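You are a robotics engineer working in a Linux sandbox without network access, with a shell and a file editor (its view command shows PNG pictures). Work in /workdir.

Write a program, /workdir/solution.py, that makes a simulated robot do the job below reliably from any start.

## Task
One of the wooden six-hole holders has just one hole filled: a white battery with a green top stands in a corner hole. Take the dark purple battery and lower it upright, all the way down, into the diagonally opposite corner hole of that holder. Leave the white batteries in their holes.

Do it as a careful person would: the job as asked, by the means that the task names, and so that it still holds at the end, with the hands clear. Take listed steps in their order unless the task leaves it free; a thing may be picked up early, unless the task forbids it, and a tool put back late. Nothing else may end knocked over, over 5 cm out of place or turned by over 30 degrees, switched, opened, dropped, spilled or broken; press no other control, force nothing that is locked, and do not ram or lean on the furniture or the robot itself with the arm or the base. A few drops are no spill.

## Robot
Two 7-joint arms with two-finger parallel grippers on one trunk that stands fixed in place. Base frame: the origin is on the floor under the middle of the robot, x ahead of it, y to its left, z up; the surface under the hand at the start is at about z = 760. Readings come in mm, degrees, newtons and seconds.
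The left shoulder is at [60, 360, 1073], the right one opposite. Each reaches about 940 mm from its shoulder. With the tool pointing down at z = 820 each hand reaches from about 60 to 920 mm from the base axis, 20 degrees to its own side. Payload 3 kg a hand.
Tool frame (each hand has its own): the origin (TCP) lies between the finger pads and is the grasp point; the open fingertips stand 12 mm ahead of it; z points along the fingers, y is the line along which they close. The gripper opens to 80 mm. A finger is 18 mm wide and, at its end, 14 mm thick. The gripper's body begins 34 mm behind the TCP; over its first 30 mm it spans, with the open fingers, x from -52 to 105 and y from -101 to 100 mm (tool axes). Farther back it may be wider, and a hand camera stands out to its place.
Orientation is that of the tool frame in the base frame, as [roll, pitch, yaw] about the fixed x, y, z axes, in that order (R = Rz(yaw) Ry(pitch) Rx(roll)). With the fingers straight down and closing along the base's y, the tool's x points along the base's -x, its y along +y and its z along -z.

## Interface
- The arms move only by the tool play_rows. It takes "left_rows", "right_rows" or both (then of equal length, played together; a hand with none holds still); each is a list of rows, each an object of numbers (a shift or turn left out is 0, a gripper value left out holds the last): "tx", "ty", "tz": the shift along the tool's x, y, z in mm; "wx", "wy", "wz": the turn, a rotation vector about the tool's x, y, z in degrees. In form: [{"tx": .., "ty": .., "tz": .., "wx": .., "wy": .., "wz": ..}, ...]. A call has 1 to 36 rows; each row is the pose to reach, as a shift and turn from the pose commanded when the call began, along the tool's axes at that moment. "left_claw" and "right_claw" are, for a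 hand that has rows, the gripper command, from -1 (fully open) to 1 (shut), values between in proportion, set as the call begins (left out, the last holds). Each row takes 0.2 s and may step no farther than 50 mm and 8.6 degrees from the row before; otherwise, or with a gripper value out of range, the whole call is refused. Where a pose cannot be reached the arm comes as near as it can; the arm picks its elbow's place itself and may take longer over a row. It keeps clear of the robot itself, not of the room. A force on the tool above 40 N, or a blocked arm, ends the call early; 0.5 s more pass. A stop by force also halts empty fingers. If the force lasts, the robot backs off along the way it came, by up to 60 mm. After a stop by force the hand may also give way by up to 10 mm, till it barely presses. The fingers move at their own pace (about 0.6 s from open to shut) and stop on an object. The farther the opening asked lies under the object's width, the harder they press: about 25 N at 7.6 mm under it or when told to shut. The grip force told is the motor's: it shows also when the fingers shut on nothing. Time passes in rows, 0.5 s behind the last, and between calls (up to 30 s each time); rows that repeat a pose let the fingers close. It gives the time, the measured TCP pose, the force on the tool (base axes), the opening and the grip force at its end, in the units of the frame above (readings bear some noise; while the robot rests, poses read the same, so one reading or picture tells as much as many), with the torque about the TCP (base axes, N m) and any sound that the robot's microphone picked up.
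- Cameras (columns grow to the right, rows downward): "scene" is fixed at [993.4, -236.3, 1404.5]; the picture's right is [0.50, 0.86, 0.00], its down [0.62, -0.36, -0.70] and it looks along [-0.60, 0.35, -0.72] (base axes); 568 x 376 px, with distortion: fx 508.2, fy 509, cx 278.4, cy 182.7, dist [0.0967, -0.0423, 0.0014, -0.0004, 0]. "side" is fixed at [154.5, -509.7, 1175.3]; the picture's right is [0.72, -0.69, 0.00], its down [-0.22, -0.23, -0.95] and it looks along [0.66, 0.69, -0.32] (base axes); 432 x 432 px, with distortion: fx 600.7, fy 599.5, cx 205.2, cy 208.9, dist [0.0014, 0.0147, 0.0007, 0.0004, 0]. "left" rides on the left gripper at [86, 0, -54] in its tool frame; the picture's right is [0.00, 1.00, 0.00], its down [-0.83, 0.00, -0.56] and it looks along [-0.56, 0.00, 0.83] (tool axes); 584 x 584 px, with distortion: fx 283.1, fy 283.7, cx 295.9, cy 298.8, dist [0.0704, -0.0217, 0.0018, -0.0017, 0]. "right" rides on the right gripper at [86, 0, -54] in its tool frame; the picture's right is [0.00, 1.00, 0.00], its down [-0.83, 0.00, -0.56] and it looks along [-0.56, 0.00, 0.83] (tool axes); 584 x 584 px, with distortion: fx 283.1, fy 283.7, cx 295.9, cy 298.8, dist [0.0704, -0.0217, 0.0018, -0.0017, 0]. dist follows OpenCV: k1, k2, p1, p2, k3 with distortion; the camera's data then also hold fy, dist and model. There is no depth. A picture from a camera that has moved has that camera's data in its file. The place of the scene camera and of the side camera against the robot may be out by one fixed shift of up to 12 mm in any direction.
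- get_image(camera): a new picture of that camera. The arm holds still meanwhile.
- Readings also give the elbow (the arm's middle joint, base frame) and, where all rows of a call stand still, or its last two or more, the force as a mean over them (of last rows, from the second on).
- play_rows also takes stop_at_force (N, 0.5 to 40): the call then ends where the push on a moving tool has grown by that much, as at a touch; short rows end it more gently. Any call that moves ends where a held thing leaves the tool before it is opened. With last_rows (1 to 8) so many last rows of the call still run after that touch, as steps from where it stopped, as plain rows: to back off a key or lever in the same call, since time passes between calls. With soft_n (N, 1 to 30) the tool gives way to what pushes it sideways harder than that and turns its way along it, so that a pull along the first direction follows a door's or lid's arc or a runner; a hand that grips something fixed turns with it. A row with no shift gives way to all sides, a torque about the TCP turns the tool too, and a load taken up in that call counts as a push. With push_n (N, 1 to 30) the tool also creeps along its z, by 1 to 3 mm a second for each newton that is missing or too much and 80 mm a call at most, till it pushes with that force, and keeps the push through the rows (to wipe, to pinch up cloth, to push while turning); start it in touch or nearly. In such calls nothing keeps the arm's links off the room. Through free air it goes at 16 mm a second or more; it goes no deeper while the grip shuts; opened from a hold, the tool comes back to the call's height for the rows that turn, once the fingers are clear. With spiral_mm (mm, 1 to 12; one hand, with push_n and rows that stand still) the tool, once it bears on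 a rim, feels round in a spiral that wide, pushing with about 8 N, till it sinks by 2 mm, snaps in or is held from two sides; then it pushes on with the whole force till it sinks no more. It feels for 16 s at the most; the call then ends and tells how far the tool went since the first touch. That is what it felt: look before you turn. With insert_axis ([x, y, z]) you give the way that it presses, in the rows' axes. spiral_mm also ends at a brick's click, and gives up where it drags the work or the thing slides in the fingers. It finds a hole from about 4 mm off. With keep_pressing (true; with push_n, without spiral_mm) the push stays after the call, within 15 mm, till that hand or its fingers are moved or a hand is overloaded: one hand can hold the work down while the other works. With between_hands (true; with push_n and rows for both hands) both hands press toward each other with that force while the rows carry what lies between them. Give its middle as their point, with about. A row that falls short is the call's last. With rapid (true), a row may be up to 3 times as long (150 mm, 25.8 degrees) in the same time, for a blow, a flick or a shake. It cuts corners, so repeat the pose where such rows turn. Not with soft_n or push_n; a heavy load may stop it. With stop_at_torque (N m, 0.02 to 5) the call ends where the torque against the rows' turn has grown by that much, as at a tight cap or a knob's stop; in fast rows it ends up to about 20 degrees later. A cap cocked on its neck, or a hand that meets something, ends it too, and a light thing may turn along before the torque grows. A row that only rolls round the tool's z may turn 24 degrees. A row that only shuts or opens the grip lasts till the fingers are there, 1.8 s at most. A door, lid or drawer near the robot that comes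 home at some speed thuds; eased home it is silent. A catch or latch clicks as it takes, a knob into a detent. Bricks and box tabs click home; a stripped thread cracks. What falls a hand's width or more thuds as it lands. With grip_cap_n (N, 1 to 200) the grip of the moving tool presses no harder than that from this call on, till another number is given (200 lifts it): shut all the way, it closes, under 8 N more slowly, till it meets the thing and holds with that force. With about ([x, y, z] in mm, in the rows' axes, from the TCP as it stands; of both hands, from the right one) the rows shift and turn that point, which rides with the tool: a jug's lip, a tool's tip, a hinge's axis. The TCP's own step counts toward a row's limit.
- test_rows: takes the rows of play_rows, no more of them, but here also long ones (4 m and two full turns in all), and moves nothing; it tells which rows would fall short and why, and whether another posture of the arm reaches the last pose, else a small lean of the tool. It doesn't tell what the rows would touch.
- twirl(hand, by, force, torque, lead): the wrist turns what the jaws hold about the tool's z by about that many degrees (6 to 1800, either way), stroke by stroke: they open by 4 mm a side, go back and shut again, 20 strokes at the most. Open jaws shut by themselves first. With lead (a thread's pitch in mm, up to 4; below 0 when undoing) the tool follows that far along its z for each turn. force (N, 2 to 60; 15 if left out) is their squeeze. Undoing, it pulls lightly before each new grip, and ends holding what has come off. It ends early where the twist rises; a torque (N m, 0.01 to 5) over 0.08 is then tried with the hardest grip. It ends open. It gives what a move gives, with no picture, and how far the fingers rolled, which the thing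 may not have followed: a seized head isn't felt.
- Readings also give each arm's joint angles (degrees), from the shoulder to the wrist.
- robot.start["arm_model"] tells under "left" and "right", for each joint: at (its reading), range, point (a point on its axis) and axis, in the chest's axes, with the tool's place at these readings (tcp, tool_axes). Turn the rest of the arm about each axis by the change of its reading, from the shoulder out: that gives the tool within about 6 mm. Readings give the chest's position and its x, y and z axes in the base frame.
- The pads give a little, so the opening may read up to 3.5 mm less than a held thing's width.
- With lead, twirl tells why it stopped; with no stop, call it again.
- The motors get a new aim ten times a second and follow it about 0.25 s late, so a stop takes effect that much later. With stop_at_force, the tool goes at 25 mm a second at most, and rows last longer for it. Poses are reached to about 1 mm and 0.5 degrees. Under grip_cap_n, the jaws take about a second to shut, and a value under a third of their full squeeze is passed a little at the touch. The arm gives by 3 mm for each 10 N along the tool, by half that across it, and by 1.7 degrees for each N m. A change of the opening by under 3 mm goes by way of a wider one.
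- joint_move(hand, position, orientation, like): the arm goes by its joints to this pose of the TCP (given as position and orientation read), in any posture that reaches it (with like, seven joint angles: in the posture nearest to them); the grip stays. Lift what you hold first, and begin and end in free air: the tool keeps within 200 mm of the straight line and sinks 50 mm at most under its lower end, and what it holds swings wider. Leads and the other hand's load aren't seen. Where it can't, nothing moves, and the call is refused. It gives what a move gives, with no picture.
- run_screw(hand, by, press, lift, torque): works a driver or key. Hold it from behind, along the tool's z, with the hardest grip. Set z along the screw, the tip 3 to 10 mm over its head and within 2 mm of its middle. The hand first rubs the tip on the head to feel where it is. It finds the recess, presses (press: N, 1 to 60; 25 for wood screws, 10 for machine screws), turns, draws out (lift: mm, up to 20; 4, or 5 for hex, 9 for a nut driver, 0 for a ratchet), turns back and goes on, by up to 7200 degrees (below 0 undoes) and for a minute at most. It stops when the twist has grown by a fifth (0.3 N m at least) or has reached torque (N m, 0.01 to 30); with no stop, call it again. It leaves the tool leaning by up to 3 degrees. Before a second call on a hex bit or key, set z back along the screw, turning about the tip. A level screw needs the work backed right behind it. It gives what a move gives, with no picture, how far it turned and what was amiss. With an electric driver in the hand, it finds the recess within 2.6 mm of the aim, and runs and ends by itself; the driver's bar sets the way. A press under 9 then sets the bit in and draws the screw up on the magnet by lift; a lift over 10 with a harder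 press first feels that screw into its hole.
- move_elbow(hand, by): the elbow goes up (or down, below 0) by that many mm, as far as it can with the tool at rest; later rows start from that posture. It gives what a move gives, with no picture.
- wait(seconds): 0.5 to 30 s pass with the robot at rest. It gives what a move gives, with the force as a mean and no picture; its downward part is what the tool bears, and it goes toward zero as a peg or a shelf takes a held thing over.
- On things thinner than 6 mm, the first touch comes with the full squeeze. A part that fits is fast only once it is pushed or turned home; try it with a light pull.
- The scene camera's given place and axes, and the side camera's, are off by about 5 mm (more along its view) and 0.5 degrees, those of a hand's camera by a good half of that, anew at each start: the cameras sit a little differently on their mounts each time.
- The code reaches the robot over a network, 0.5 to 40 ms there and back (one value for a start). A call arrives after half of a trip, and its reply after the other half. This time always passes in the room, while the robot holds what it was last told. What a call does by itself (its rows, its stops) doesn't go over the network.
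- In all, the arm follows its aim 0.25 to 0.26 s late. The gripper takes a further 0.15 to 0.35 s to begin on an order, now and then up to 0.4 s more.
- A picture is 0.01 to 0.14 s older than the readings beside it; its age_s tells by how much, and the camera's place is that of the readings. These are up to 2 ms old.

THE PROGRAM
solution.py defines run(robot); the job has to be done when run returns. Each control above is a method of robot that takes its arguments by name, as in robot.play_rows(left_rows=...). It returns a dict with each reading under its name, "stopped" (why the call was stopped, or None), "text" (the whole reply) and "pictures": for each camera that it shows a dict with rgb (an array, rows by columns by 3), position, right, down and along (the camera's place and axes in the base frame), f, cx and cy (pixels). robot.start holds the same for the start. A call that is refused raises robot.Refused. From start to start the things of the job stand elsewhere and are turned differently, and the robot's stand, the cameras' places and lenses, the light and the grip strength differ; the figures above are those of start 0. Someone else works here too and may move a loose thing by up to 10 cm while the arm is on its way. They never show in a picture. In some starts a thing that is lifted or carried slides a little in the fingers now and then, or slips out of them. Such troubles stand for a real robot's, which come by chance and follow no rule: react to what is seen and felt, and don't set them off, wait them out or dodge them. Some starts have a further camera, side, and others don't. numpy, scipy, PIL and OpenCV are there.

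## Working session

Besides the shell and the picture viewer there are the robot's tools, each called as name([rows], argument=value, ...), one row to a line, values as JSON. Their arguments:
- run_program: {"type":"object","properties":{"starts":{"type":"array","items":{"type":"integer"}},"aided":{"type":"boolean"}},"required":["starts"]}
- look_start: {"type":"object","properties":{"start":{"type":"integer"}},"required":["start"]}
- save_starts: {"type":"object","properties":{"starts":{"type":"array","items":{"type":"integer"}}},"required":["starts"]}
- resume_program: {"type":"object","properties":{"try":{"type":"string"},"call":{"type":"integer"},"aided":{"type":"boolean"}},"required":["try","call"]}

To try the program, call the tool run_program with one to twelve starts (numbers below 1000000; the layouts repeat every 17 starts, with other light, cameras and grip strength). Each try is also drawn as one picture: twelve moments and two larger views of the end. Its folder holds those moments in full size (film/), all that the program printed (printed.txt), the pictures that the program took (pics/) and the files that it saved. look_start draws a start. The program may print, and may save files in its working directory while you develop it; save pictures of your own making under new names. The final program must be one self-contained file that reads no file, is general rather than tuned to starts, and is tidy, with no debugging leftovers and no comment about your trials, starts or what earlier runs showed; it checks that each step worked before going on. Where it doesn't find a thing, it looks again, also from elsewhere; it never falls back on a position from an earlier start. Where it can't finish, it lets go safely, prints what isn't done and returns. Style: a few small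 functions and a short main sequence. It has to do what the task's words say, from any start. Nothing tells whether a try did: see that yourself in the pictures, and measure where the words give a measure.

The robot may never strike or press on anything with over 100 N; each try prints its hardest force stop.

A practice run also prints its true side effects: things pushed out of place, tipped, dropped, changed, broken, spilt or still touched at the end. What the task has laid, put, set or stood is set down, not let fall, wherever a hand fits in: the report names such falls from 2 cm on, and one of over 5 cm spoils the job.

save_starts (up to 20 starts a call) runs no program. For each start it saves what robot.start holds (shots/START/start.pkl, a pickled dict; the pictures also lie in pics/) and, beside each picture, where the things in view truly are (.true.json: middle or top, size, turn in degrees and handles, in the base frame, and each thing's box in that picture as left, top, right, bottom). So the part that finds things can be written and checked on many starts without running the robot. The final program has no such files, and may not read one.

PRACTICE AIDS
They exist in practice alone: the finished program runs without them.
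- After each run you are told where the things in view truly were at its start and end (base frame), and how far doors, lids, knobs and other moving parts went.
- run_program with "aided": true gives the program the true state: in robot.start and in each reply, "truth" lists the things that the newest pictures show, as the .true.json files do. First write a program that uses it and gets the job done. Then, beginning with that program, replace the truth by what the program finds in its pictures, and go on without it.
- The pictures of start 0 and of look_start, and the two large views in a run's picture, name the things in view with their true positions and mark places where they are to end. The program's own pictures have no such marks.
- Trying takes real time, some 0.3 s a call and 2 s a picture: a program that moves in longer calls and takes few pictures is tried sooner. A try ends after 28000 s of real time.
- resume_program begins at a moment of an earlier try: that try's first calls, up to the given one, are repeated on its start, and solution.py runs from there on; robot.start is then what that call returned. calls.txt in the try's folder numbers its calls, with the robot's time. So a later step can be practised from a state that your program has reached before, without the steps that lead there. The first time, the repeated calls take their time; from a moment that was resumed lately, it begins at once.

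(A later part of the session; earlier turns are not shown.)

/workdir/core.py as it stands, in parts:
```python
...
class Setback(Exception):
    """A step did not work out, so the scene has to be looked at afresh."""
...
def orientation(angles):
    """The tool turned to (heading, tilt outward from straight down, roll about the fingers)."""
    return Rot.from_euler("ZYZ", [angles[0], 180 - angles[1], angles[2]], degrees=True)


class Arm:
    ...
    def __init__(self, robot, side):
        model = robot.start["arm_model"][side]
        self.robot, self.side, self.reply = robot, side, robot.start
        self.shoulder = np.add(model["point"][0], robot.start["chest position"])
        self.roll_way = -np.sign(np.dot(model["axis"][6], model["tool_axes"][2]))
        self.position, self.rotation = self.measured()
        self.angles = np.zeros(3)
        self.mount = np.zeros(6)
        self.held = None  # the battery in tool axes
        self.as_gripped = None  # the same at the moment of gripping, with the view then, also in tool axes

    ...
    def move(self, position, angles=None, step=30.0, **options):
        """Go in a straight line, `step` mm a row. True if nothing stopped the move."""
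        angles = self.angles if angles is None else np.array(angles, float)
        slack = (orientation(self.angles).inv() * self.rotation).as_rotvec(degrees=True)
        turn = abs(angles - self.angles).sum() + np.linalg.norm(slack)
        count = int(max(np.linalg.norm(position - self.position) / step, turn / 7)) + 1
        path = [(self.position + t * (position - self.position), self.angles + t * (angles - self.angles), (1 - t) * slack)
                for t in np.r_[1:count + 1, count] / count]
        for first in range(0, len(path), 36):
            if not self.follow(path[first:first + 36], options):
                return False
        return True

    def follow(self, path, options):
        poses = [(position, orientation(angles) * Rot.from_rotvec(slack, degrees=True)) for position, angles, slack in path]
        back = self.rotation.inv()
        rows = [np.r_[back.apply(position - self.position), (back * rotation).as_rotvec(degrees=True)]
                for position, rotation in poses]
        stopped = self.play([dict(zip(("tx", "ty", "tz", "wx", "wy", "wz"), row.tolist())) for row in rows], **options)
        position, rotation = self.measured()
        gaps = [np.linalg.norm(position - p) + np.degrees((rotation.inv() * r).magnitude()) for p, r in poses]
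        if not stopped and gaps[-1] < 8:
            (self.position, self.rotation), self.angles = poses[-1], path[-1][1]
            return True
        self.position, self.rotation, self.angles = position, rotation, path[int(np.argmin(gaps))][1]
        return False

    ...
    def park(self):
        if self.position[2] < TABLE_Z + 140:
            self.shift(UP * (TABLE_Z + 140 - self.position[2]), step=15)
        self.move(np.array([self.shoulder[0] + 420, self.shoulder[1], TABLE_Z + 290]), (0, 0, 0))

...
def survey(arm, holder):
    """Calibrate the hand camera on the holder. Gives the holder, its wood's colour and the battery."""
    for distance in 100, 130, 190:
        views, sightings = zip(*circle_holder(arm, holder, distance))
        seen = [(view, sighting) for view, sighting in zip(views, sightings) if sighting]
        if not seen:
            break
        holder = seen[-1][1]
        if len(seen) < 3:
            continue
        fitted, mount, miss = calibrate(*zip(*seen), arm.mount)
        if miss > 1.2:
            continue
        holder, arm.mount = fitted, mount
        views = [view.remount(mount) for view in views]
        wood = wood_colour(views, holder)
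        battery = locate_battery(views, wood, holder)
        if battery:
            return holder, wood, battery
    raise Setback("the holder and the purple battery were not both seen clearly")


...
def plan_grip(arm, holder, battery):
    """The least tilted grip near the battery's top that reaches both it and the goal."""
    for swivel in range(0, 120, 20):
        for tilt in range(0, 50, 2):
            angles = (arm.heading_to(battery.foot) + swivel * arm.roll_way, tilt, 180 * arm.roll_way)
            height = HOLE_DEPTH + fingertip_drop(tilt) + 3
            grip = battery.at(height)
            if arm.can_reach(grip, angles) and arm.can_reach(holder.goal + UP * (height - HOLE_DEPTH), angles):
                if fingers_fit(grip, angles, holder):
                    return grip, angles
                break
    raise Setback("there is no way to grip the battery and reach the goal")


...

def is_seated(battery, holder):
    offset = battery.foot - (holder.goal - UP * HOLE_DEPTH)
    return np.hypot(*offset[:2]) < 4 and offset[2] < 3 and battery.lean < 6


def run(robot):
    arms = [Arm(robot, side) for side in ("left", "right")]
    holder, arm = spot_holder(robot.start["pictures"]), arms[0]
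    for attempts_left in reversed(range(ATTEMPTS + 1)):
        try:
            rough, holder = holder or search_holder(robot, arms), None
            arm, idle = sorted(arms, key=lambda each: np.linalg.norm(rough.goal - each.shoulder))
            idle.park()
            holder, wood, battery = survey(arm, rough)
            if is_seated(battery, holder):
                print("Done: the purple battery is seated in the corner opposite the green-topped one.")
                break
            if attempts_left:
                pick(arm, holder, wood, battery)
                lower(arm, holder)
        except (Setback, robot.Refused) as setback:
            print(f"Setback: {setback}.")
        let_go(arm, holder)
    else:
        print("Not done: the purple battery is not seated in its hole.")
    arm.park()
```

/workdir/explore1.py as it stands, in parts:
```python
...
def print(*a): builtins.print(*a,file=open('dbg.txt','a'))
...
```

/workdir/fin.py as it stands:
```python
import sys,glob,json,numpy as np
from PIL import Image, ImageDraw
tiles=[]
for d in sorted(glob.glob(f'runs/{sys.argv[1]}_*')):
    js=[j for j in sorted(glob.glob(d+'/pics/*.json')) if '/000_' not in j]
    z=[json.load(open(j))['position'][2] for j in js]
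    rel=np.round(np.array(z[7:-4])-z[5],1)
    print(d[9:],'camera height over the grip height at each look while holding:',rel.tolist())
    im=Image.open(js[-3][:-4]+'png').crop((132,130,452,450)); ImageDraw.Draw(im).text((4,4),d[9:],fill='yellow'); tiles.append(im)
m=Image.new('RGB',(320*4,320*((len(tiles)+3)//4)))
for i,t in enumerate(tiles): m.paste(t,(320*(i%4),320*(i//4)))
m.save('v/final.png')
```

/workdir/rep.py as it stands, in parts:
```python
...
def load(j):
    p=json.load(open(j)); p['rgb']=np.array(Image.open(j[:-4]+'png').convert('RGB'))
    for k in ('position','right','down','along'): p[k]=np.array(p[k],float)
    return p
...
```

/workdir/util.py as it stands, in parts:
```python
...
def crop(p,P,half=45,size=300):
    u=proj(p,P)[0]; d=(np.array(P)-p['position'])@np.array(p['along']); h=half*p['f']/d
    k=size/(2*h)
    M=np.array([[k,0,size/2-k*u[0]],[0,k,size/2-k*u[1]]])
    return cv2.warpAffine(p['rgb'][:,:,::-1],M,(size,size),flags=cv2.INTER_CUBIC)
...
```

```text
truly, at the start (base frame, mm): alkaline battery middle [840.0, -13.0, 816.0], turned -90.0 degrees; wooden battery holder front right hole top [824.0, -25.0, 763.0], turned -90.0 degrees; paper label middle [567.0, 176.0, 760.0], turned -90.0 degrees; first label right end middle [567.0, 154.0, 760.0], turned to -0.0 degrees (shut -150.0, open 150.0); first label left end middle [567.0, 198.0, 760.0], turned to -0.0 degrees (shut -150.0, open 150.0); tester button middle [511.0, 295.0, 781.0], slid to -0.0 (shut 0.0, open 2.0); second label left end middle [524.0, 82.0, 760.0], turned to -0.0 degrees (shut -150.0, open 150.0); paper label middle [524.0, 60.0, 760.0], turned -90.0 degrees; battery tester middle [515.0, 315.0, 777.0], turned -90.0 degrees; tester first spring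 contact middle [501.0, 335.0, 787.0], slid to -0.0 (shut 0.0, open 4.0); second label right end middle [524.0, 38.0, 760.0], turned to -0.0 degrees (shut -150.0, open 150.0); long wooden template middle [546.0, 0.0, 761.0], turned -90.0 degrees; torch head middle [490.0, -300.0, 821.0], turned -90.0 degrees; square wooden frame middle [724.0, -173.0, 761.0], turned -90.0 degrees; charger start button middle [594.0, 405.0, 787.0], slid to -0.0 (shut 0.0, open 2.0); third label left end middle [524.0, -38.0, 760.0], turned to -0.0 degrees (shut -150.0, open 150.0)
truly, at the end (base frame, mm): alkaline battery middle [825.0, -25.0, 788.0], turned -90.0 degrees; wooden battery holder front right hole top [824.0, -25.0, 763.0], turned -90.0 degrees; torch head middle [490.0, -300.0, 821.0], turned -90.0 degrees; rechargeable battery middle [490.0, -380.0, 788.0], turned 10.0 degrees; tester first spring contact middle [501.0, 335.0, 787.0], slid to -0.0 (shut 0.0, open 4.0); rechargeable battery middle [490.0, -410.0, 788.0], turned 80.0 degrees; torch button middle [478.0, -300.0, 786.0], slid to -0.0 (shut 0.0, open 2.0); rechargeable battery middle [490.0, -440.0, 788.0], turned 150.0 degrees; pocket torch middle [490.0, -300.0, 785.0], turned -90.0 degrees; tester button middle [511.0, 295.0, 781.0], slid to -0.0 (shut 0.0, open 2.0); rechargeables rack middle [505.0, -410.0, 775.0], turned -90.0 degrees; battery tester middle [515.0, 315.0, 777.0], turned -90.0 degrees; zinc carbon battery middle [495.0, 408.0, 770.0], turned 90.0 degrees; small wooden box middle [495.0, 430.0, 776.0], turned -90.0 degrees; recycling tub lid middle [510.0, 560.0, 841.0], turned -90.0 degrees; zinc carbon battery middle [495.0, 430.0, 770.0], turned -90.0 degrees
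truly, parts that move: first label right end turns from -150 (shut) to 150 (open) degrees: -0 at the start, -0 to -0 on the way, -0 at the end; first label left end turns from -150 (shut) to 150 (open) degrees: -0 at the start, -0 to -0 on the way, -0 at the end; tester button slides from 0 (shut) to 2 (open) mm: -0 at the start, -0 to -0 on the way, -0 at the end; second label left end turns from -150 (shut) to 150 (open) degrees: -0 at the start, -0 to -0 on the way, -0 at the end; tester first spring contact slides from 0 (shut) to 4 (open) mm: -0 at the start, -0 to -0 on the way, -0 at the end; second label right end turns from -150 (shut) to 150 (open) degrees: -0 at the start, -0 to -0 on the way, -0 at the end; charger start button slides from 0 (shut) to 2 (open) mm: -0 at the start, -0 to -0 on the way, -0 at the end; third label left end turns from -150 (shut) to 150 (open) degrees: -0 at the start, -0 to -0 on the way, -0 at the end
Done: the purple battery is seated in the corner opposite the green-topped one.

start 98143: the program ran to its end; ended at 62 s after 37 calls; force stops 0; side effects: none; picture: runs/023_start98143/film.png
truly, at the start (base frame, mm): alkaline battery middle [713.0, 94.0, 816.0], turned -91.0 degrees; wooden battery holder front right hole top [712.0, 80.0, 763.0], turned -90.0 degrees; charger fourth spring contact middle [628.0, 405.0, 793.0], slid to -0.0 (shut 0.0, open 4.0); charger start button middle [594.0, 405.0, 787.0], slid to -0.0 (shut 0.0, open 2.0); charger third spring contact middle [628.0, 435.0, 793.0], slid to -0.0 (shut 0.0, open 4.0); tester first spring contact middle [501.0, 335.0, 787.0], slid to -0.0 (shut 0.0, open 4.0); charger second spring contact middle [628.0, 465.0, 793.0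], slid to -0.0 (shut 0.0, open 4.0); tester button middle [511.0, 295.0, 781.0], slid to -0.0 (shut 0.0, open 2.0); battery tester middle [515.0, 315.0, 777.0], turned -90.0 degrees; battery charger middle [630.0, 450.0, 780.0], turned -90.0 degrees; charger first spring contact middle [628.0, 495.0, 793.0], slid to -0.0 (shut 0.0, open 4.0); zinc carbon battery middle [495.0, 408.0, 770.0], turned 90.0 degrees; small wooden box middle [495.0, 430.0, 776.0], turned -90.0 degrees; zinc carbon battery middle [495.0, 430.0, 770.0], turned -90.0 degrees; zinc carbon battery middle [495.0, 452.0, 770.0], turned -90.0 degrees; recycling tub lid middle [510.0, 560.0, 841.0], turned -90.0 degrees
truly, at the end (base frame, mm): alkaline battery middle [712.0, 80.0, 788.0], turned -91.0 degrees; wooden battery holder front right hole top [711.0, 80.0, 763.0], turned -90.0 degrees; torch head middle [490.0, -300.0, 821.0], turned -90.0 degrees; rechargeable battery middle [490.0, -380.0, 788.0], turned 10.0 degrees; tester first spring contact middle [501.0, 335.0, 787.0], slid to -0.0 (shut 0.0, open 4.0); rechargeable battery middle [490.0, -410.0, 788.0], turned 80.0 degrees; torch button middle [478.0, -300.0, 786.0], slid to -0.0 (shut 0.0, open 2.0); rechargeable battery middle [490.0, -440.0, 788.0], turned 150.0 degrees; pocket torch middle [490.0, -300.0, 785.0], turned -90.0 degrees; tester button middle [511.0, 295.0, 781.0], slid to -0.0 (shut 0.0, open 2.0); rechargeables rack middle [505.0, -410.0, 775.0], turned -90.0 degrees; zinc carbon battery middle [495.0, 408.0, 770.0], turned 90.0 degrees; battery tester middle [515.0, 315.0, 777.0], turned -90.0 degrees; small wooden box middle [495.0, 430.0, 776.0], turned -90.0 degrees; recycling tub lid middle [510.0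, 560.0, 841.0], turned -90.0 degrees; zinc carbon battery middle [495.0, 430.0, 770.0], turned -90.0 degrees
truly, parts that move: charger fourth spring contact slides from 0 (shut) to 4 (open) mm: -0 at the start, -0 to -0 on the way, -0 at the end; charger start button slides from 0 (shut) to 2 (open) mm: -0 at the start, -0 to -0 on the way, -0 at the end; charger third spring contact slides from 0 (shut) to 4 (open) mm: -0 at the start, -0 to -0 on the way, -0 at the end; tester first spring contact slides from 0 (shut) to 4 (open) mm: -0 at the start, -0 to -0 on the way, -0 at the end; charger second spring contact slides from 0 (shut) to 4 (open) mm: -0 at the start, -0 to -0 on the way, -0 at the end; tester button slides from 0 (shut) to 2 (open) mm: -0 at the start, -0 to -0 on the way, -0 at the end; charger first spring contact slides from 0 (shut) to 4 (open) mm: -0 at the start, -0 to -0 on the way, -0 at the end; first label right end turns from -150 (shut) to 150 (open) degrees: -0 at the start, -0 to -0 on the way, -0 at the end
Done: the purple battery is seated in the corner opposite the green-topped one.

start 109160: the program ran to its end; ended at 62 s after 37 calls; force stops 0; side effects: none; picture: runs/023_start109160/film.png
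truly, at the start (base frame, mm): alkaline battery middle [728.0, -58.0, 816.0], turned -90.0 degrees; wooden battery holder front right hole top [712.0, -70.0, 763.0], turned -90.0 degrees; torch head middle [490.0, -300.0, 821.0], turned -90.0 degrees; first label right end middle [567.0, 153.0, 760.0], turned to -0.0 degrees (shut -150.0, open 150.0); paper label middle [567.0, 176.0, 760.0], turned -90.0 degrees; pocket torch middle [490.0, -300.0, 785.0], turned -90.0 degrees; second label left end middle [524.0, 82.0, 760.0], turned to -0.0 degrees (shut -150.0, open 150.0); first label left end middle [567.0, 198.0, 760.0], turned to -0.0 degrees (shut -150.0, open 150.0); paper label middle [524.0, 60.0, 760.0], turned -90.0 degrees; rechargeable battery middle [490.0, -380.0, 788.0], turned 10.0 degrees; second label right end middle [524.0, 37.0, 760.0], turned to -0.0 degrees (shut -150.0, open 150.0); fourth label right end middle [527.0, -201.0, 760.0], turned to -0.0 degrees (shut -150.0, open 150.0); paper label middle [527.0, -178.0, 760.0], turned -90.0 degrees; rechargeable battery middle [490.0, -410.0, 788.0], turned 80.0 degrees; long wooden template middle [546.0, 0.0, 761.0], turned -90.0 degrees; motor rig first spring contact middle [654.0, -392.0, 775.0], slid to -0.0 (shut 0.0, open 4.0)
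truly, at the end (base frame, mm): alkaline battery middle [713.0, -70.0, 788.0], turned -90.0 degrees; wooden battery holder front right hole top [712.0, -70.0, 763.0], turned -90.0 degrees; torch head middle [490.0, -300.0, 821.0], turned -90.0 degrees; rechargeable battery middle [490.0, -380.0, 788.0], turned 10.0 degrees; tester first spring contact middle [501.0, 335.0, 787.0], slid to -0.0 (shut 0.0, open 4.0); rechargeable battery middle [490.0, -410.0, 788.0], turned 80.0 degrees; torch button middle [478.0, -300.0, 786.0], slid to -0.0 (shut 0.0, open 2.0); rechargeable battery middle [490.0, -440.0, 788.0], turned 150.0 degrees; pocket torch middle [490.0, -300.0, 785.0], turned -90.0 degrees; tester button middle [511.0, 295.0, 781.0], slid to -0.0 (shut 0.0, open 2.0); rechargeables rack middle [505.0, -410.0, 775.0], turned -90.0 degrees; zinc carbon battery middle [495.0, 408.0, 770.0], turned 90.0 degrees; battery tester middle [515.0, 315.0, 777.0], turned -90.0 degrees; small wooden box middle [495.0, 430.0, 776.0], turned -90.0 degrees; zinc carbon battery middle [495.0, 430.0, 770.0], turned -90.0 degrees; recycling tub lid middle [510.0, 560.0, 841.0], turned -90.0 degrees
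truly, parts that move: first label right end turns from -150 (shut) to 150 (open) degrees: -0 at the start, -0 to -0 on the way, -0 at the end; second label left end turns from -150 (shut) to 150 (open) degrees: -0 at the start, -0 to -0 on the way, -0 at the end; first label left end turns from -150 (shut) to 150 (open) degrees: -0 at the start, -0 to -0 on the way, -0 at the end; second label right end turns from -150 (shut) to 150 (open) degrees: -0 at the start, -0 to -0 on the way, -0 at the end; fourth label right end turns from -150 (shut) to 150 (open) degrees: -0 at the start, -0 to -0 on the way, -0 at the end; motor rig first spring contact slides from 0 (shut) to 4 (open) mm: -0 at the start, -0 to -0 on the way, -0 at the end; tester first spring contact slides from 0 (shut) to 4 (open) mm: -0 at the start, -0 to -0 on the way, -0 at the end; tester button slides from 0 (shut) to 2 (open) mm: -0 at the start, -0 to -0 on the way, -0 at the end
Done: the purple battery is seated in the corner opposite the green-topped one.
```

```bash
cd /workdir && cat runs/023_start37373/calls.txt | sed -n 12,26p | tr '\n' ';'; cat runs/023_start37373/printed.txt; python - <<'E'
import glob,json
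from PIL import Image, ImageDraw
fs=[f for f in sorted(glob.glob('/workdir/runs/023_start37373/pics/*.png')) if '/000_' not in f][5:11]
m=Image.new('RGB',(1200,800))
for i,f in enumerate(fs):
    im=Image.open(f).crop((162,200,422,460)).resize((400,400)); ImageDraw.Draw(im).text((4,4),f[-13:]+str(json.load(open(f[:-3]+'json'))['position']),fill='yellow'); m.paste(im,(400*(i%3),400*(i//3)))
m.save('/workdir/v/a.png')
E
python fin.py 023
```

```text
12 22.8 s play_rows;13 22.8 s get_image;14 25.0 s play_rows;15 25.0 s get_image;16 27.1 s play_rows;17 27.1 s get_image;18 28.3 s play_rows;19 28.3 s get_image;20 30.9 s play_rows;21 33.0 s play_rows;22 34.9 s play_rows;23 37.2 s play_rows;24 38.1 s play_rows;25 39.3 s play_rows;26 39.3 s get_image;Setback: the battery slipped out.
Done: the purple battery is seated in the corner opposite the green-topped one.
start10012 camera height over the grip height at each look while holding: [5.1, 5.7, 12.4, 5.7, 4.3, 5.3, 5.3, 5.1, 5.1, -1.0, 5.5, 4.3, -1.1, 5.3, -28.6]
start109160 camera height over the grip height at each look while holding: [5.3, 5.8, -27.9]
start21029 camera height over the grip height at each look while holding: [5.5, 6.9, 5.6, 5.6, 4.9, 5.8, -27.6]
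start32046 camera height over the grip height at each look while holding: [5.5, 6.2, 6.2, 6.2, 0.3, 5.8, 0.1, 5.7, 6.6, 6.9, 6.8, -26.3]
start37373 camera height over the grip height at each look while holding: [4.8]
start43063 camera height over the grip height at each look while holding: [6.0, 5.4, 5.6, 5.6, 5.4, -0.3, 4.4, 4.1, 4.1, 4.1, 4.1, -28.7]
start54075 camera height over the grip height at each look while holding: [4.9, 6.8, 12.1, 12.8, 11.6, 6.1, 13.1, 6.2, 12.7, -21.8]
start65092 camera height over the grip height at each look while holding: [5.1, 5.7, 5.6, 4.5, -0.4, 4.6, -27.6]
start76109 camera height over the grip height at each look while holding: [6.2, 4.8, -0.8, 4.9, 6.0, 6.0, 0.0, 5.9, 5.9, -27.5]
start780010 camera height over the grip height at each look while holding: [4.5, 6.6, 5.4, -27.6]
start87126 camera height over the grip height at each look while holding: [5.4, 6.1, 5.6, 5.7, 5.6, 5.8, -27.6]
start98143 camera height over the grip height at each look while holding: [5.1, 4.9, -27.3]
```

View /workdir/v/a.png

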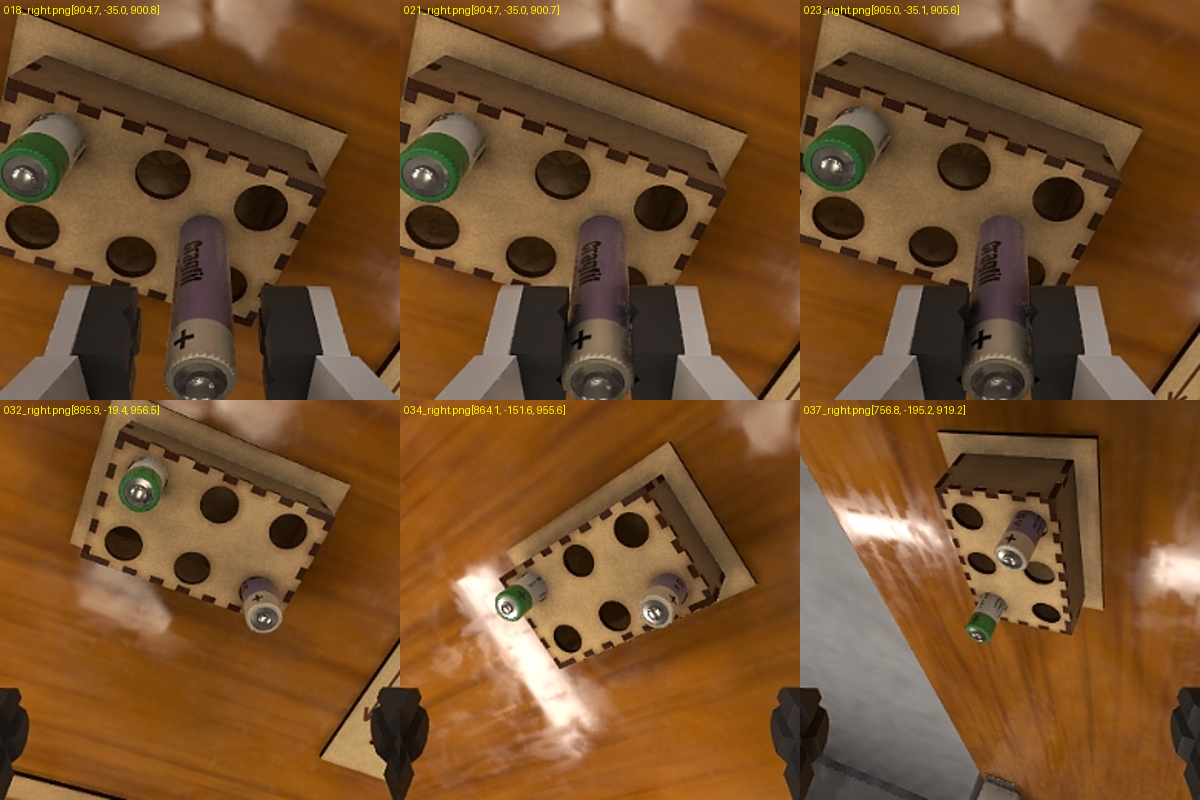

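```bash
cd /workdir && python - <<'E'
s=open('core.py').read()
def rep(a,b):
    global s
    assert s.count(a)==1,a
    s=s.replace(a,b)
rep('''        self.mount = np.zeros(6)
''','''        self.mount = np.zeros(6)
        self.failures = 0  # how often this arm could not see or reach the work
''')
rep('''    raise Setback("the holder and the purple battery were not both seen clearly")''','''    arm.failures += 1
    raise Setback("the holder and the purple battery were not both seen clearly")''')
rep('''    raise Setback("there is no way to grip the battery and reach the goal")''','''    arm.failures += 1
    raise Setback("there is no way to grip the battery and reach the goal")''')
rep('''            arm, idle = sorted(arms, key=lambda each: np.linalg.norm(rough.goal - each.shoulder))
            idle.park()
''','''            arm = choose_arm(arms, rough)
''')
rep('''def is_seated(''','''def choose_arm(arms, holder):
    """The arm nearer to the goal, or the other one after two failures; the idle arm is parked."""
    arm, idle = sorted(arms, key=lambda each: (each.failures // 2, np.linalg.norm(holder.goal - each.shoulder)))
    idle.park()
    return arm


def is_seated(''')
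rep('''        path = [(self.position + t * (position - self.position), self.angles + t * (angles - self.angles), (1 - t) * slack)
                for t in np.r_[1:count + 1, count] / count]''','''        path = [((1 - t) * self.position + t * position, (1 - t) * self.angles + t * angles, (1 - t) * slack)
                for t in np.r_[1:count + 1, count] / count]''')
rep('''        poses = [(position, orientation(angles) * Rot.from_rotvec(slack, degrees=True)) for position, angles, slack in path]
''','''        poses = [(position, orientation(angles) * Rot.from_rotvec(slack, degrees=True))
                 for position, angles, slack in path]
''')
open('core.py','w').write(s)
E
cat > scen3.py <<'E'

# ======== scenario: the nearer arm's first two surveys see nothing
_lb=locate_battery; _cnt=[0]
def locate_battery(*a):
    _cnt[0]+=1
    return None if _cnt[0]<=6 else _lb(*a)
E
cat core.py dbg.py scen3.py > solution.py; awk '{ if (length($0)>120) print FNR": "length($0) }' core.py
```

```text
(no output)
```

run_program(starts=[16,5,14,10], aided=true)

```text
start 16: the program ran to its end; ended at 169 s after 113 calls; force stops 0; side effects: none; picture: runs/024_start16/film.png
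truly, at the start (base frame, mm): alkaline battery middle [723.0, 115.0, 816.0], turned -37.0 degrees; wooden battery holder front right hole top [712.0, 124.0, 763.0], turned -90.0 degrees; third label right end middle [524.0, -83.0, 760.0], turned to -0.0 degrees (shut -150.0, open 150.0); paper label middle [524.0, -60.0, 760.0], turned -90.0 degrees; fourth label left end middle [527.0, -156.0, 760.0], turned to -0.0 degrees (shut -150.0, open 150.0); third label left end middle [524.0, -38.0, 760.0], turned to -0.0 degrees (shut -150.0, open 150.0); paper label middle [527.0, -178.0, 760.0], turned -90.0 degrees; tester first spring contact middle [501.0, 335.0, 787.0], slid to -0.0 (shut 0.0, open 4.0); tester button middle [511.0, 295.0, 781.0], slid to -0.0 (shut 0.0, open 2.0); fourth label right end middle [527.0, -201.0, 760.0], turned to -0.0 degrees (shut -150.0, open 150.0); long wooden template middle [546.0, 0.0, 761.0], turned -90.0 degrees; torch head middle [490.0, -300.0, 821.0], turned -90.0 degrees; battery tester middle [515.0, 315.0, 777.0], turned -90.0 degrees; second label right end middle [524.0, 38.0, 760.0], turned to -0.0 degrees (shut -150.0, open 150.0); paper label middle [524.0, 60.0, 760.0], turned -90.0 degrees; charger start button middle [594.0, 405.0, 787.0], slid to -0.0 (shut 0.0, open 2.0)
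truly, at the end (base frame, mm): alkaline battery middle [713.0, 122.0, 788.0], turned -37.0 degrees; wooden battery holder front right hole top [712.0, 123.0, 763.0], turned -90.0 degrees; torch head middle [490.0, -300.0, 821.0], turned -90.0 degrees; tester first spring contact middle [501.0, 335.0, 787.0], slid to -0.0 (shut 0.0, open 4.0); rechargeable battery middle [490.0, -380.0, 788.0], turned 10.0 degrees; rechargeable battery middle [490.0, -410.0, 788.0], turned 80.0 degrees; torch button middle [478.0, -300.0, 786.0], slid to -0.0 (shut 0.0, open 2.0); tester button middle [511.0, 295.0, 781.0], slid to -0.0 (shut 0.0, open 2.0); rechargeable battery middle [490.0, -440.0, 788.0], turned 150.0 degrees; pocket torch middle [490.0, -300.0, 785.0], turned -90.0 degrees; battery tester middle [515.0, 315.0, 777.0], turned -90.0 degrees; zinc carbon battery middle [495.0, 408.0, 770.0], turned 90.0 degrees; rechargeables rack middle [505.0, -410.0, 775.0], turned -90.0 degrees; small wooden box middle [495.0, 430.0, 776.0], turned -90.0 degrees; zinc carbon battery middle [495.0, 430.0, 770.0], turned -90.0 degrees; recycling tub lid middle [510.0, 560.0, 841.0], turned -90.0 degrees
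truly, parts that move: third label right end turns from -150 (shut) to 150 (open) degrees: -0 at the start, -0 to -0 on the way, -0 at the end; fourth label left end turns from -150 (shut) to 150 (open) degrees: -0 at the start, -0 to -0 on the way, -0 at the end; third label left end turns from -150 (shut) to 150 (open) degrees: -0 at the start, -0 to -0 on the way, -0 at the end; tester first spring contact slides from 0 (shut) to 4 (open) mm: -0 at the start, -0 to -0 on the way, -0 at the end; tester button slides from 0 (shut) to 2 (open) mm: -0 at the start, -0 to -0 on the way, -0 at the end; fourth label right end turns from -150 (shut) to 150 (open) degrees: -0 at the start, -0 to -0 on the way, -0 at the end; second label right end turns from -150 (shut) to 150 (open) degrees: -0 at the start, -0 to -0 on the way, -0 at the end; charger start button slides from 0 (shut) to 2 (open) mm: -0 at the start, -0 to -0 on the way, -0 at the end
Setback: the holder and the purple battery were not both seen clearly.
Setback: the holder and the purple battery were not both seen clearly.
Done: the purple battery is seated in the corner opposite the green-topped one.

start 5: the program ran to its end; ended at 166 s after 109 calls; force stops 0; side effects: none; picture: runs/024_start5/film.png
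truly, at the start (base frame, mm): alkaline battery middle [728.0, 206.0, 816.0], turned -90.0 degrees; wooden battery holder front right hole top [712.0, 194.0, 763.0], turned -90.0 degrees; recycling tub lid middle [510.0, 610.0, 841.0], turned -90.0 degrees; square wooden frame middle [724.0, -123.0, 761.0], turned -90.0 degrees; charger start button middle [594.0, 455.0, 787.0], slid to -0.0 (shut 0.0, open 2.0); tester first spring contact middle [501.0, 385.0, 787.0], slid to -0.0 (shut 0.0, open 4.0); torch head middle [490.0, -250.0, 821.0], turned -90.0 degrees; zinc carbon battery middle [495.0, 458.0, 770.0], turned 90.0 degrees; small wooden box middle [495.0, 480.0, 776.0], turned -90.0 degrees; zinc carbon battery middle [495.0, 480.0, 770.0], turned -90.0 degrees; zinc carbon battery middle [495.0, 502.0, 770.0], turned -90.0 degrees; paper label middle [527.0, -128.0, 760.0], turned -90.0 degrees; fourth label left end middle [527.0, -106.0, 760.0], turned to -0.0 degrees (shut -150.0, open 150.0); fourth label right end middle [527.0, -151.0, 760.0], turned to -0.0 degrees (shut -150.0, open 150.0); tester button middle [511.0, 345.0, 781.0], slid to -0.0 (shut 0.0, open 2.0); battery tester middle [515.0, 365.0, 777.0], turned -90.0 degrees
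truly, at the end (base frame, mm): alkaline battery middle [714.0, 195.0, 788.0], turned -93.0 degrees; wooden battery holder front right hole top [714.0, 195.0, 763.0], turned -89.0 degrees; torch head middle [490.0, -250.0, 821.0], turned -90.0 degrees; rechargeable battery middle [490.0, -360.0, 788.0], turned 80.0 degrees; rechargeable battery middle [490.0, -330.0, 788.0], turned 10.0 degrees; rechargeable battery middle [490.0, -390.0, 788.0], turned 150.0 degrees; tester first spring contact middle [501.0, 385.0, 787.0], slid to -0.0 (shut 0.0, open 4.0); tester button middle [511.0, 345.0, 781.0], slid to -0.0 (shut 0.0, open 2.0); rechargeables rack middle [505.0, -360.0, 775.0], turned -90.0 degrees; battery tester middle [515.0, 365.0, 777.0], turned -90.0 degrees; torch button middle [478.0, -250.0, 786.0], slid to -0.0 (shut 0.0, open 2.0); pocket torch middle [490.0, -250.0, 785.0], turned -90.0 degrees; zinc carbon battery middle [495.0, 458.0, 770.0], turned 90.0 degrees; charger start button middle [594.0, 455.0, 787.0], slid to -0.0 (shut 0.0, open 2.0); small wooden box middle [495.0, 480.0, 776.0], turned -90.0 degrees; zinc carbon battery middle [495.0, 480.0, 770.0], turned -90.0 degrees
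truly, parts that move: charger start button slides from 0 (shut) to 2 (open) mm: -0 at the start, -0 to -0 on the way, -0 at the end; tester first spring contact slides from 0 (shut) to 4 (open) mm: -0 at the start, -0 to -0 on the way, -0 at the end; fourth label left end turns from -150 (shut) to 150 (open) degrees: -0 at the start, -0 to -0 on the way, -0 at the end; fourth label right end turns from -150 (shut) to 150 (open) degrees: -0 at the start, -0 to -0 on the way, -0 at the end; tester button slides from 0 (shut) to 2 (open) mm: -0 at the start, -0 to -0 on the way, -0 at the end; first label left end turns from -150 (shut) to 150 (open) degrees: -0 at the start, -0 to -0 on the way, -0 at the end; first label right end turns from -150 (shut) to 150 (open) degrees: -0 at the start, -0 to -0 on the way, -0 at the end; second label left end turns from -150 (shut) to 150 (open) degrees: -0 at the start, -0 to -0 on the way, -0 at the end
Setback: the holder and the purple battery were not both seen clearly.
Setback: the holder and the purple battery were not both seen clearly.
Done: the purple battery is seated in the corner opposite the green-topped one.

start 14: the program ran to its end; ended at 167 s after 107 calls; force stops 0; side effects: none; picture: runs/024_start14/film.png
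truly, at the start (base frame, mm): alkaline battery middle [878.0, -13.0, 816.0], turned -90.0 degrees; wooden battery holder front right hole top [862.0, -25.0, 763.0], turned -90.0 degrees; torch head middle [540.0, -300.0, 821.0], turned -90.0 degrees; paper label middle [617.0, 176.0, 760.0], turned -90.0 degrees; first label right end middle [617.0, 153.0, 760.0], turned to -0.0 degrees (shut -150.0, open 150.0); first label left end middle [617.0, 198.0, 760.0], turned to -0.0 degrees (shut -150.0, open 150.0); tester button middle [561.0, 295.0, 781.0], slid to -0.0 (shut 0.0, open 2.0); second label left end middle [574.0, 82.0, 760.0], turned to -0.0 degrees (shut -150.0, open 150.0); paper label middle [574.0, 60.0, 760.0], turned -90.0 degrees; torch button middle [528.0, -300.0, 786.0], slid to -0.0 (shut 0.0, open 2.0); pocket torch middle [540.0, -300.0, 785.0], turned -90.0 degrees; tester first spring contact middle [551.0, 335.0, 787.0], slid to -0.0 (shut 0.0, open 4.0); second label right end middle [574.0, 37.0, 760.0], turned to -0.0 degrees (shut -150.0, open 150.0); battery tester middle [565.0, 315.0, 777.0], turned -90.0 degrees; rechargeable battery middle [540.0, -380.0, 788.0], turned 10.0 degrees; long wooden template middle [596.0, 0.0, 761.0], turned -90.0 degrees
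truly, at the end (base frame, mm): alkaline battery middle [863.0, -25.0, 788.0], turned -90.0 degrees; wooden battery holder front right hole top [862.0, -25.0, 763.0], turned -90.0 degrees; torch head middle [540.0, -300.0, 821.0], turned -90.0 degrees; rechargeable battery middle [540.0, -380.0, 788.0], turned 10.0 degrees; tester first spring contact middle [551.0, 335.0, 787.0], slid to -0.0 (shut 0.0, open 4.0); rechargeable battery middle [540.0, -410.0, 788.0], turned 80.0 degrees; torch button middle [528.0, -300.0, 786.0], slid to -0.0 (shut 0.0, open 2.0); rechargeable battery middle [540.0, -440.0, 788.0], turned 150.0 degrees; pocket torch middle [540.0, -300.0, 785.0], turned -90.0 degrees; tester button middle [561.0, 295.0, 781.0], slid to -0.0 (shut 0.0, open 2.0); rechargeables rack middle [555.0, -410.0, 775.0], turned -90.0 degrees; small wooden box middle [545.0, 430.0, 776.0], turned -90.0 degrees; battery tester middle [565.0, 315.0, 777.0], turned -90.0 degrees; zinc carbon battery middle [545.0, 430.0, 770.0], turned -90.0 degrees; recycling tub lid middle [560.0, 560.0, 841.0], turned -90.0 degrees; zinc carbon battery middle [545.0, 452.0, 770.0], turned -90.0 degrees
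truly, parts that move: first label right end turns from -150 (shut) to 150 (open) degrees: -0 at the start, -0 to -0 on the way, -0 at the end; first label left end turns from -150 (shut) to 150 (open) degrees: -0 at the start, -0 to -0 on the way, -0 at the end; tester button slides from 0 (shut) to 2 (open) mm: -0 at the start, -0 to -0 on the way, -0 at the end; second label left end turns from -150 (shut) to 150 (open) degrees: -0 at the start, -0 to -0 on the way, -0 at the end; torch button slides from 0 (shut) to 2 (open) mm: -0 at the start, -0 to -0 on the way, -0 at the end; tester first spring contact slides from 0 (shut) to 4 (open) mm: -0 at the start, -0 to -0 on the way, -0 at the end; second label right end turns from -150 (shut) to 150 (open) degrees: -0 at the start, -0 to -0 on the way, -0 at the end; fourth label right end turns from -150 (shut) to 150 (open) degrees: -0 at the start, -0 to -0 on the way, -0 at the end
Setback: the holder and the purple battery were not both seen clearly.
Setback: the holder and the purple battery were not both seen clearly.
Done: the purple battery is seated in the corner opposite the green-topped one.

start 10: the program ran to its end; ended at 169 s after 111 calls; force stops 0; side effects: none; picture: runs/024_start10/film.png
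truly, at the start (base frame, mm): alkaline battery middle [849.0, -63.0, 816.0], turned -90.0 degrees; wooden battery holder front right hole top [833.0, -75.0, 763.0], turned -90.0 degrees; charger fourth spring contact middle [628.0, 355.0, 793.0], slid to -0.0 (shut 0.0, open 4.0); charger start button middle [594.0, 355.0, 787.0], slid to -0.0 (shut 0.0, open 2.0); torch head middle [490.0, -350.0, 821.0], turned -90.0 degrees; charger third spring contact middle [628.0, 385.0, 793.0], slid to -0.0 (shut 0.0, open 4.0); charger second spring contact middle [628.0, 415.0, 793.0], slid to -0.0 (shut 0.0, open 4.0); tester first spring contact middle [501.0, 285.0, 787.0], slid to -0.0 (shut 0.0, open 4.0); battery charger middle [630.0, 400.0, 780.0], turned -90.0 degrees; tester button middle [511.0, 245.0, 781.0], slid to -0.0 (shut 0.0, open 2.0); battery tester middle [515.0, 265.0, 777.0], turned -90.0 degrees; fourth label right end middle [527.0, -251.0, 760.0], turned to -0.0 degrees (shut -150.0, open 150.0); paper label middle [527.0, -228.0, 760.0], turned -90.0 degrees; charger first spring contact middle [628.0, 445.0, 793.0], slid to -0.0 (shut 0.0, open 4.0); fourth label left end middle [527.0, -206.0, 760.0], turned to -0.0 degrees (shut -150.0, open 150.0); torch button middle [478.0, -350.0, 786.0], slid to -0.0 (shut 0.0, open 2.0)
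truly, at the end (base frame, mm): alkaline battery middle [834.0, -75.0, 788.0], turned -90.0 degrees; wooden battery holder front right hole top [833.0, -75.0, 763.0], turned -90.0 degrees; torch head middle [490.0, -350.0, 821.0], turned -90.0 degrees; recycling tub lid middle [510.0, 510.0, 841.0], turned -90.0 degrees; torch button middle [478.0, -350.0, 786.0], slid to -0.0 (shut 0.0, open 2.0); pocket torch middle [490.0, -350.0, 785.0], turned -90.0 degrees; rechargeable battery middle [490.0, -430.0, 788.0], turned 10.0 degrees; small wooden box middle [495.0, 380.0, 776.0], turned -90.0 degrees; rechargeable battery middle [490.0, -460.0, 788.0], turned 80.0 degrees; zinc carbon battery middle [495.0, 380.0, 770.0], turned -90.0 degrees; zinc carbon battery middle [495.0, 402.0, 770.0], turned -90.0 degrees; charger start button middle [594.0, 355.0, 787.0], slid to -0.0 (shut 0.0, open 2.0); rechargeable battery middle [490.0, -490.0, 788.0], turned 150.0 degrees; tester button middle [511.0, 245.0, 781.0], slid to -0.0 (shut 0.0, open 2.0); battery tester middle [515.0, 265.0, 777.0], turned -90.0 degrees; rechargeables rack middle [505.0, -460.0, 775.0], turned -90.0 degrees
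truly, parts that move: charger fourth spring contact slides from 0 (shut) to 4 (open) mm: -0 at the start, -0 to -0 on the way, -0 at the end; charger start button slides from 0 (shut) to 2 (open) mm: -0 at the start, -0 to -0 on the way, -0 at the end; charger third spring contact slides from 0 (shut) to 4 (open) mm: -0 at the start, -0 to -0 on the way, -0 at the end; charger second spring contact slides from 0 (shut) to 4 (open) mm: -0 at the start, -0 to -0 on the way, -0 at the end; tester first spring contact slides from 0 (shut) to 4 (open) mm: -0 at the start, -0 to -0 on the way, -0 at the end; tester button slides from 0 (shut) to 2 (open) mm: -0 at the start, -0 to -0 on the way, -0 at the end; fourth label right end turns from -150 (shut) to 150 (open) degrees: -0 at the start, -0 to -0 on the way, -0 at the end; charger first spring contact slides from 0 (shut) to 4 (open) mm: -0 at the start, -0 to -0 on the way, -0 at the end
Setback: the holder and the purple battery were not both seen clearly.
Setback: the holder and the purple battery were not both seen clearly.
Done: the purple battery is seated in the corner opposite the green-topped one.
```

```bash
cd /workdir && cp core.py solution.py && cp core.py core_v6.py && python -c "
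import solution; print([(n,n%17) for n in range(600001,600001+12*18,18)])"; wc -l solution.py; tail -32 solution.py
```

```text
[(600001, 3), (600019, 4), (600037, 5), (600055, 6), (600073, 7), (600091, 8), (600109, 9), (600127, 10), (600145, 11), (600163, 12), (600181, 13), (600199, 14)]
754 solution.py
def choose_arm(arms, holder):
    """The arm nearer to the goal, or the other one after two failures; the idle arm is parked."""
    arm, idle = sorted(arms, key=lambda each: (each.failures // 2, np.linalg.norm(holder.goal - each.shoulder)))
    idle.park()
    return arm


def is_seated(battery, holder):
    offset = battery.foot - (holder.goal - UP * HOLE_DEPTH)
    return np.hypot(*offset[:2]) < 4 and offset[2] < 3 and battery.lean < 6


def run(robot):
    arms = [Arm(robot, side) for side in ("left", "right")]
    holder, arm = spot_holder(robot.start["pictures"]), arms[0]
    for attempts_left in reversed(range(ATTEMPTS + 1)):
        try:
            rough, holder = holder or search_holder(robot, arms), None
            arm = choose_arm(arms, rough)
            holder, wood, battery = survey(arm, rough)
            if is_seated(battery, holder):
                print("Done: the purple battery is seated in the corner opposite the green-topped one.")
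                break
            if attempts_left:
                pick(arm, holder, wood, battery)
                lower(arm, holder)
        except (Setback, robot.Refused) as setback:
            print(f"Setback: {setback}.")
        let_go(arm, holder)
    else:
        print("Not done: the purple battery is not seated in its hole.")
    arm.park()
```

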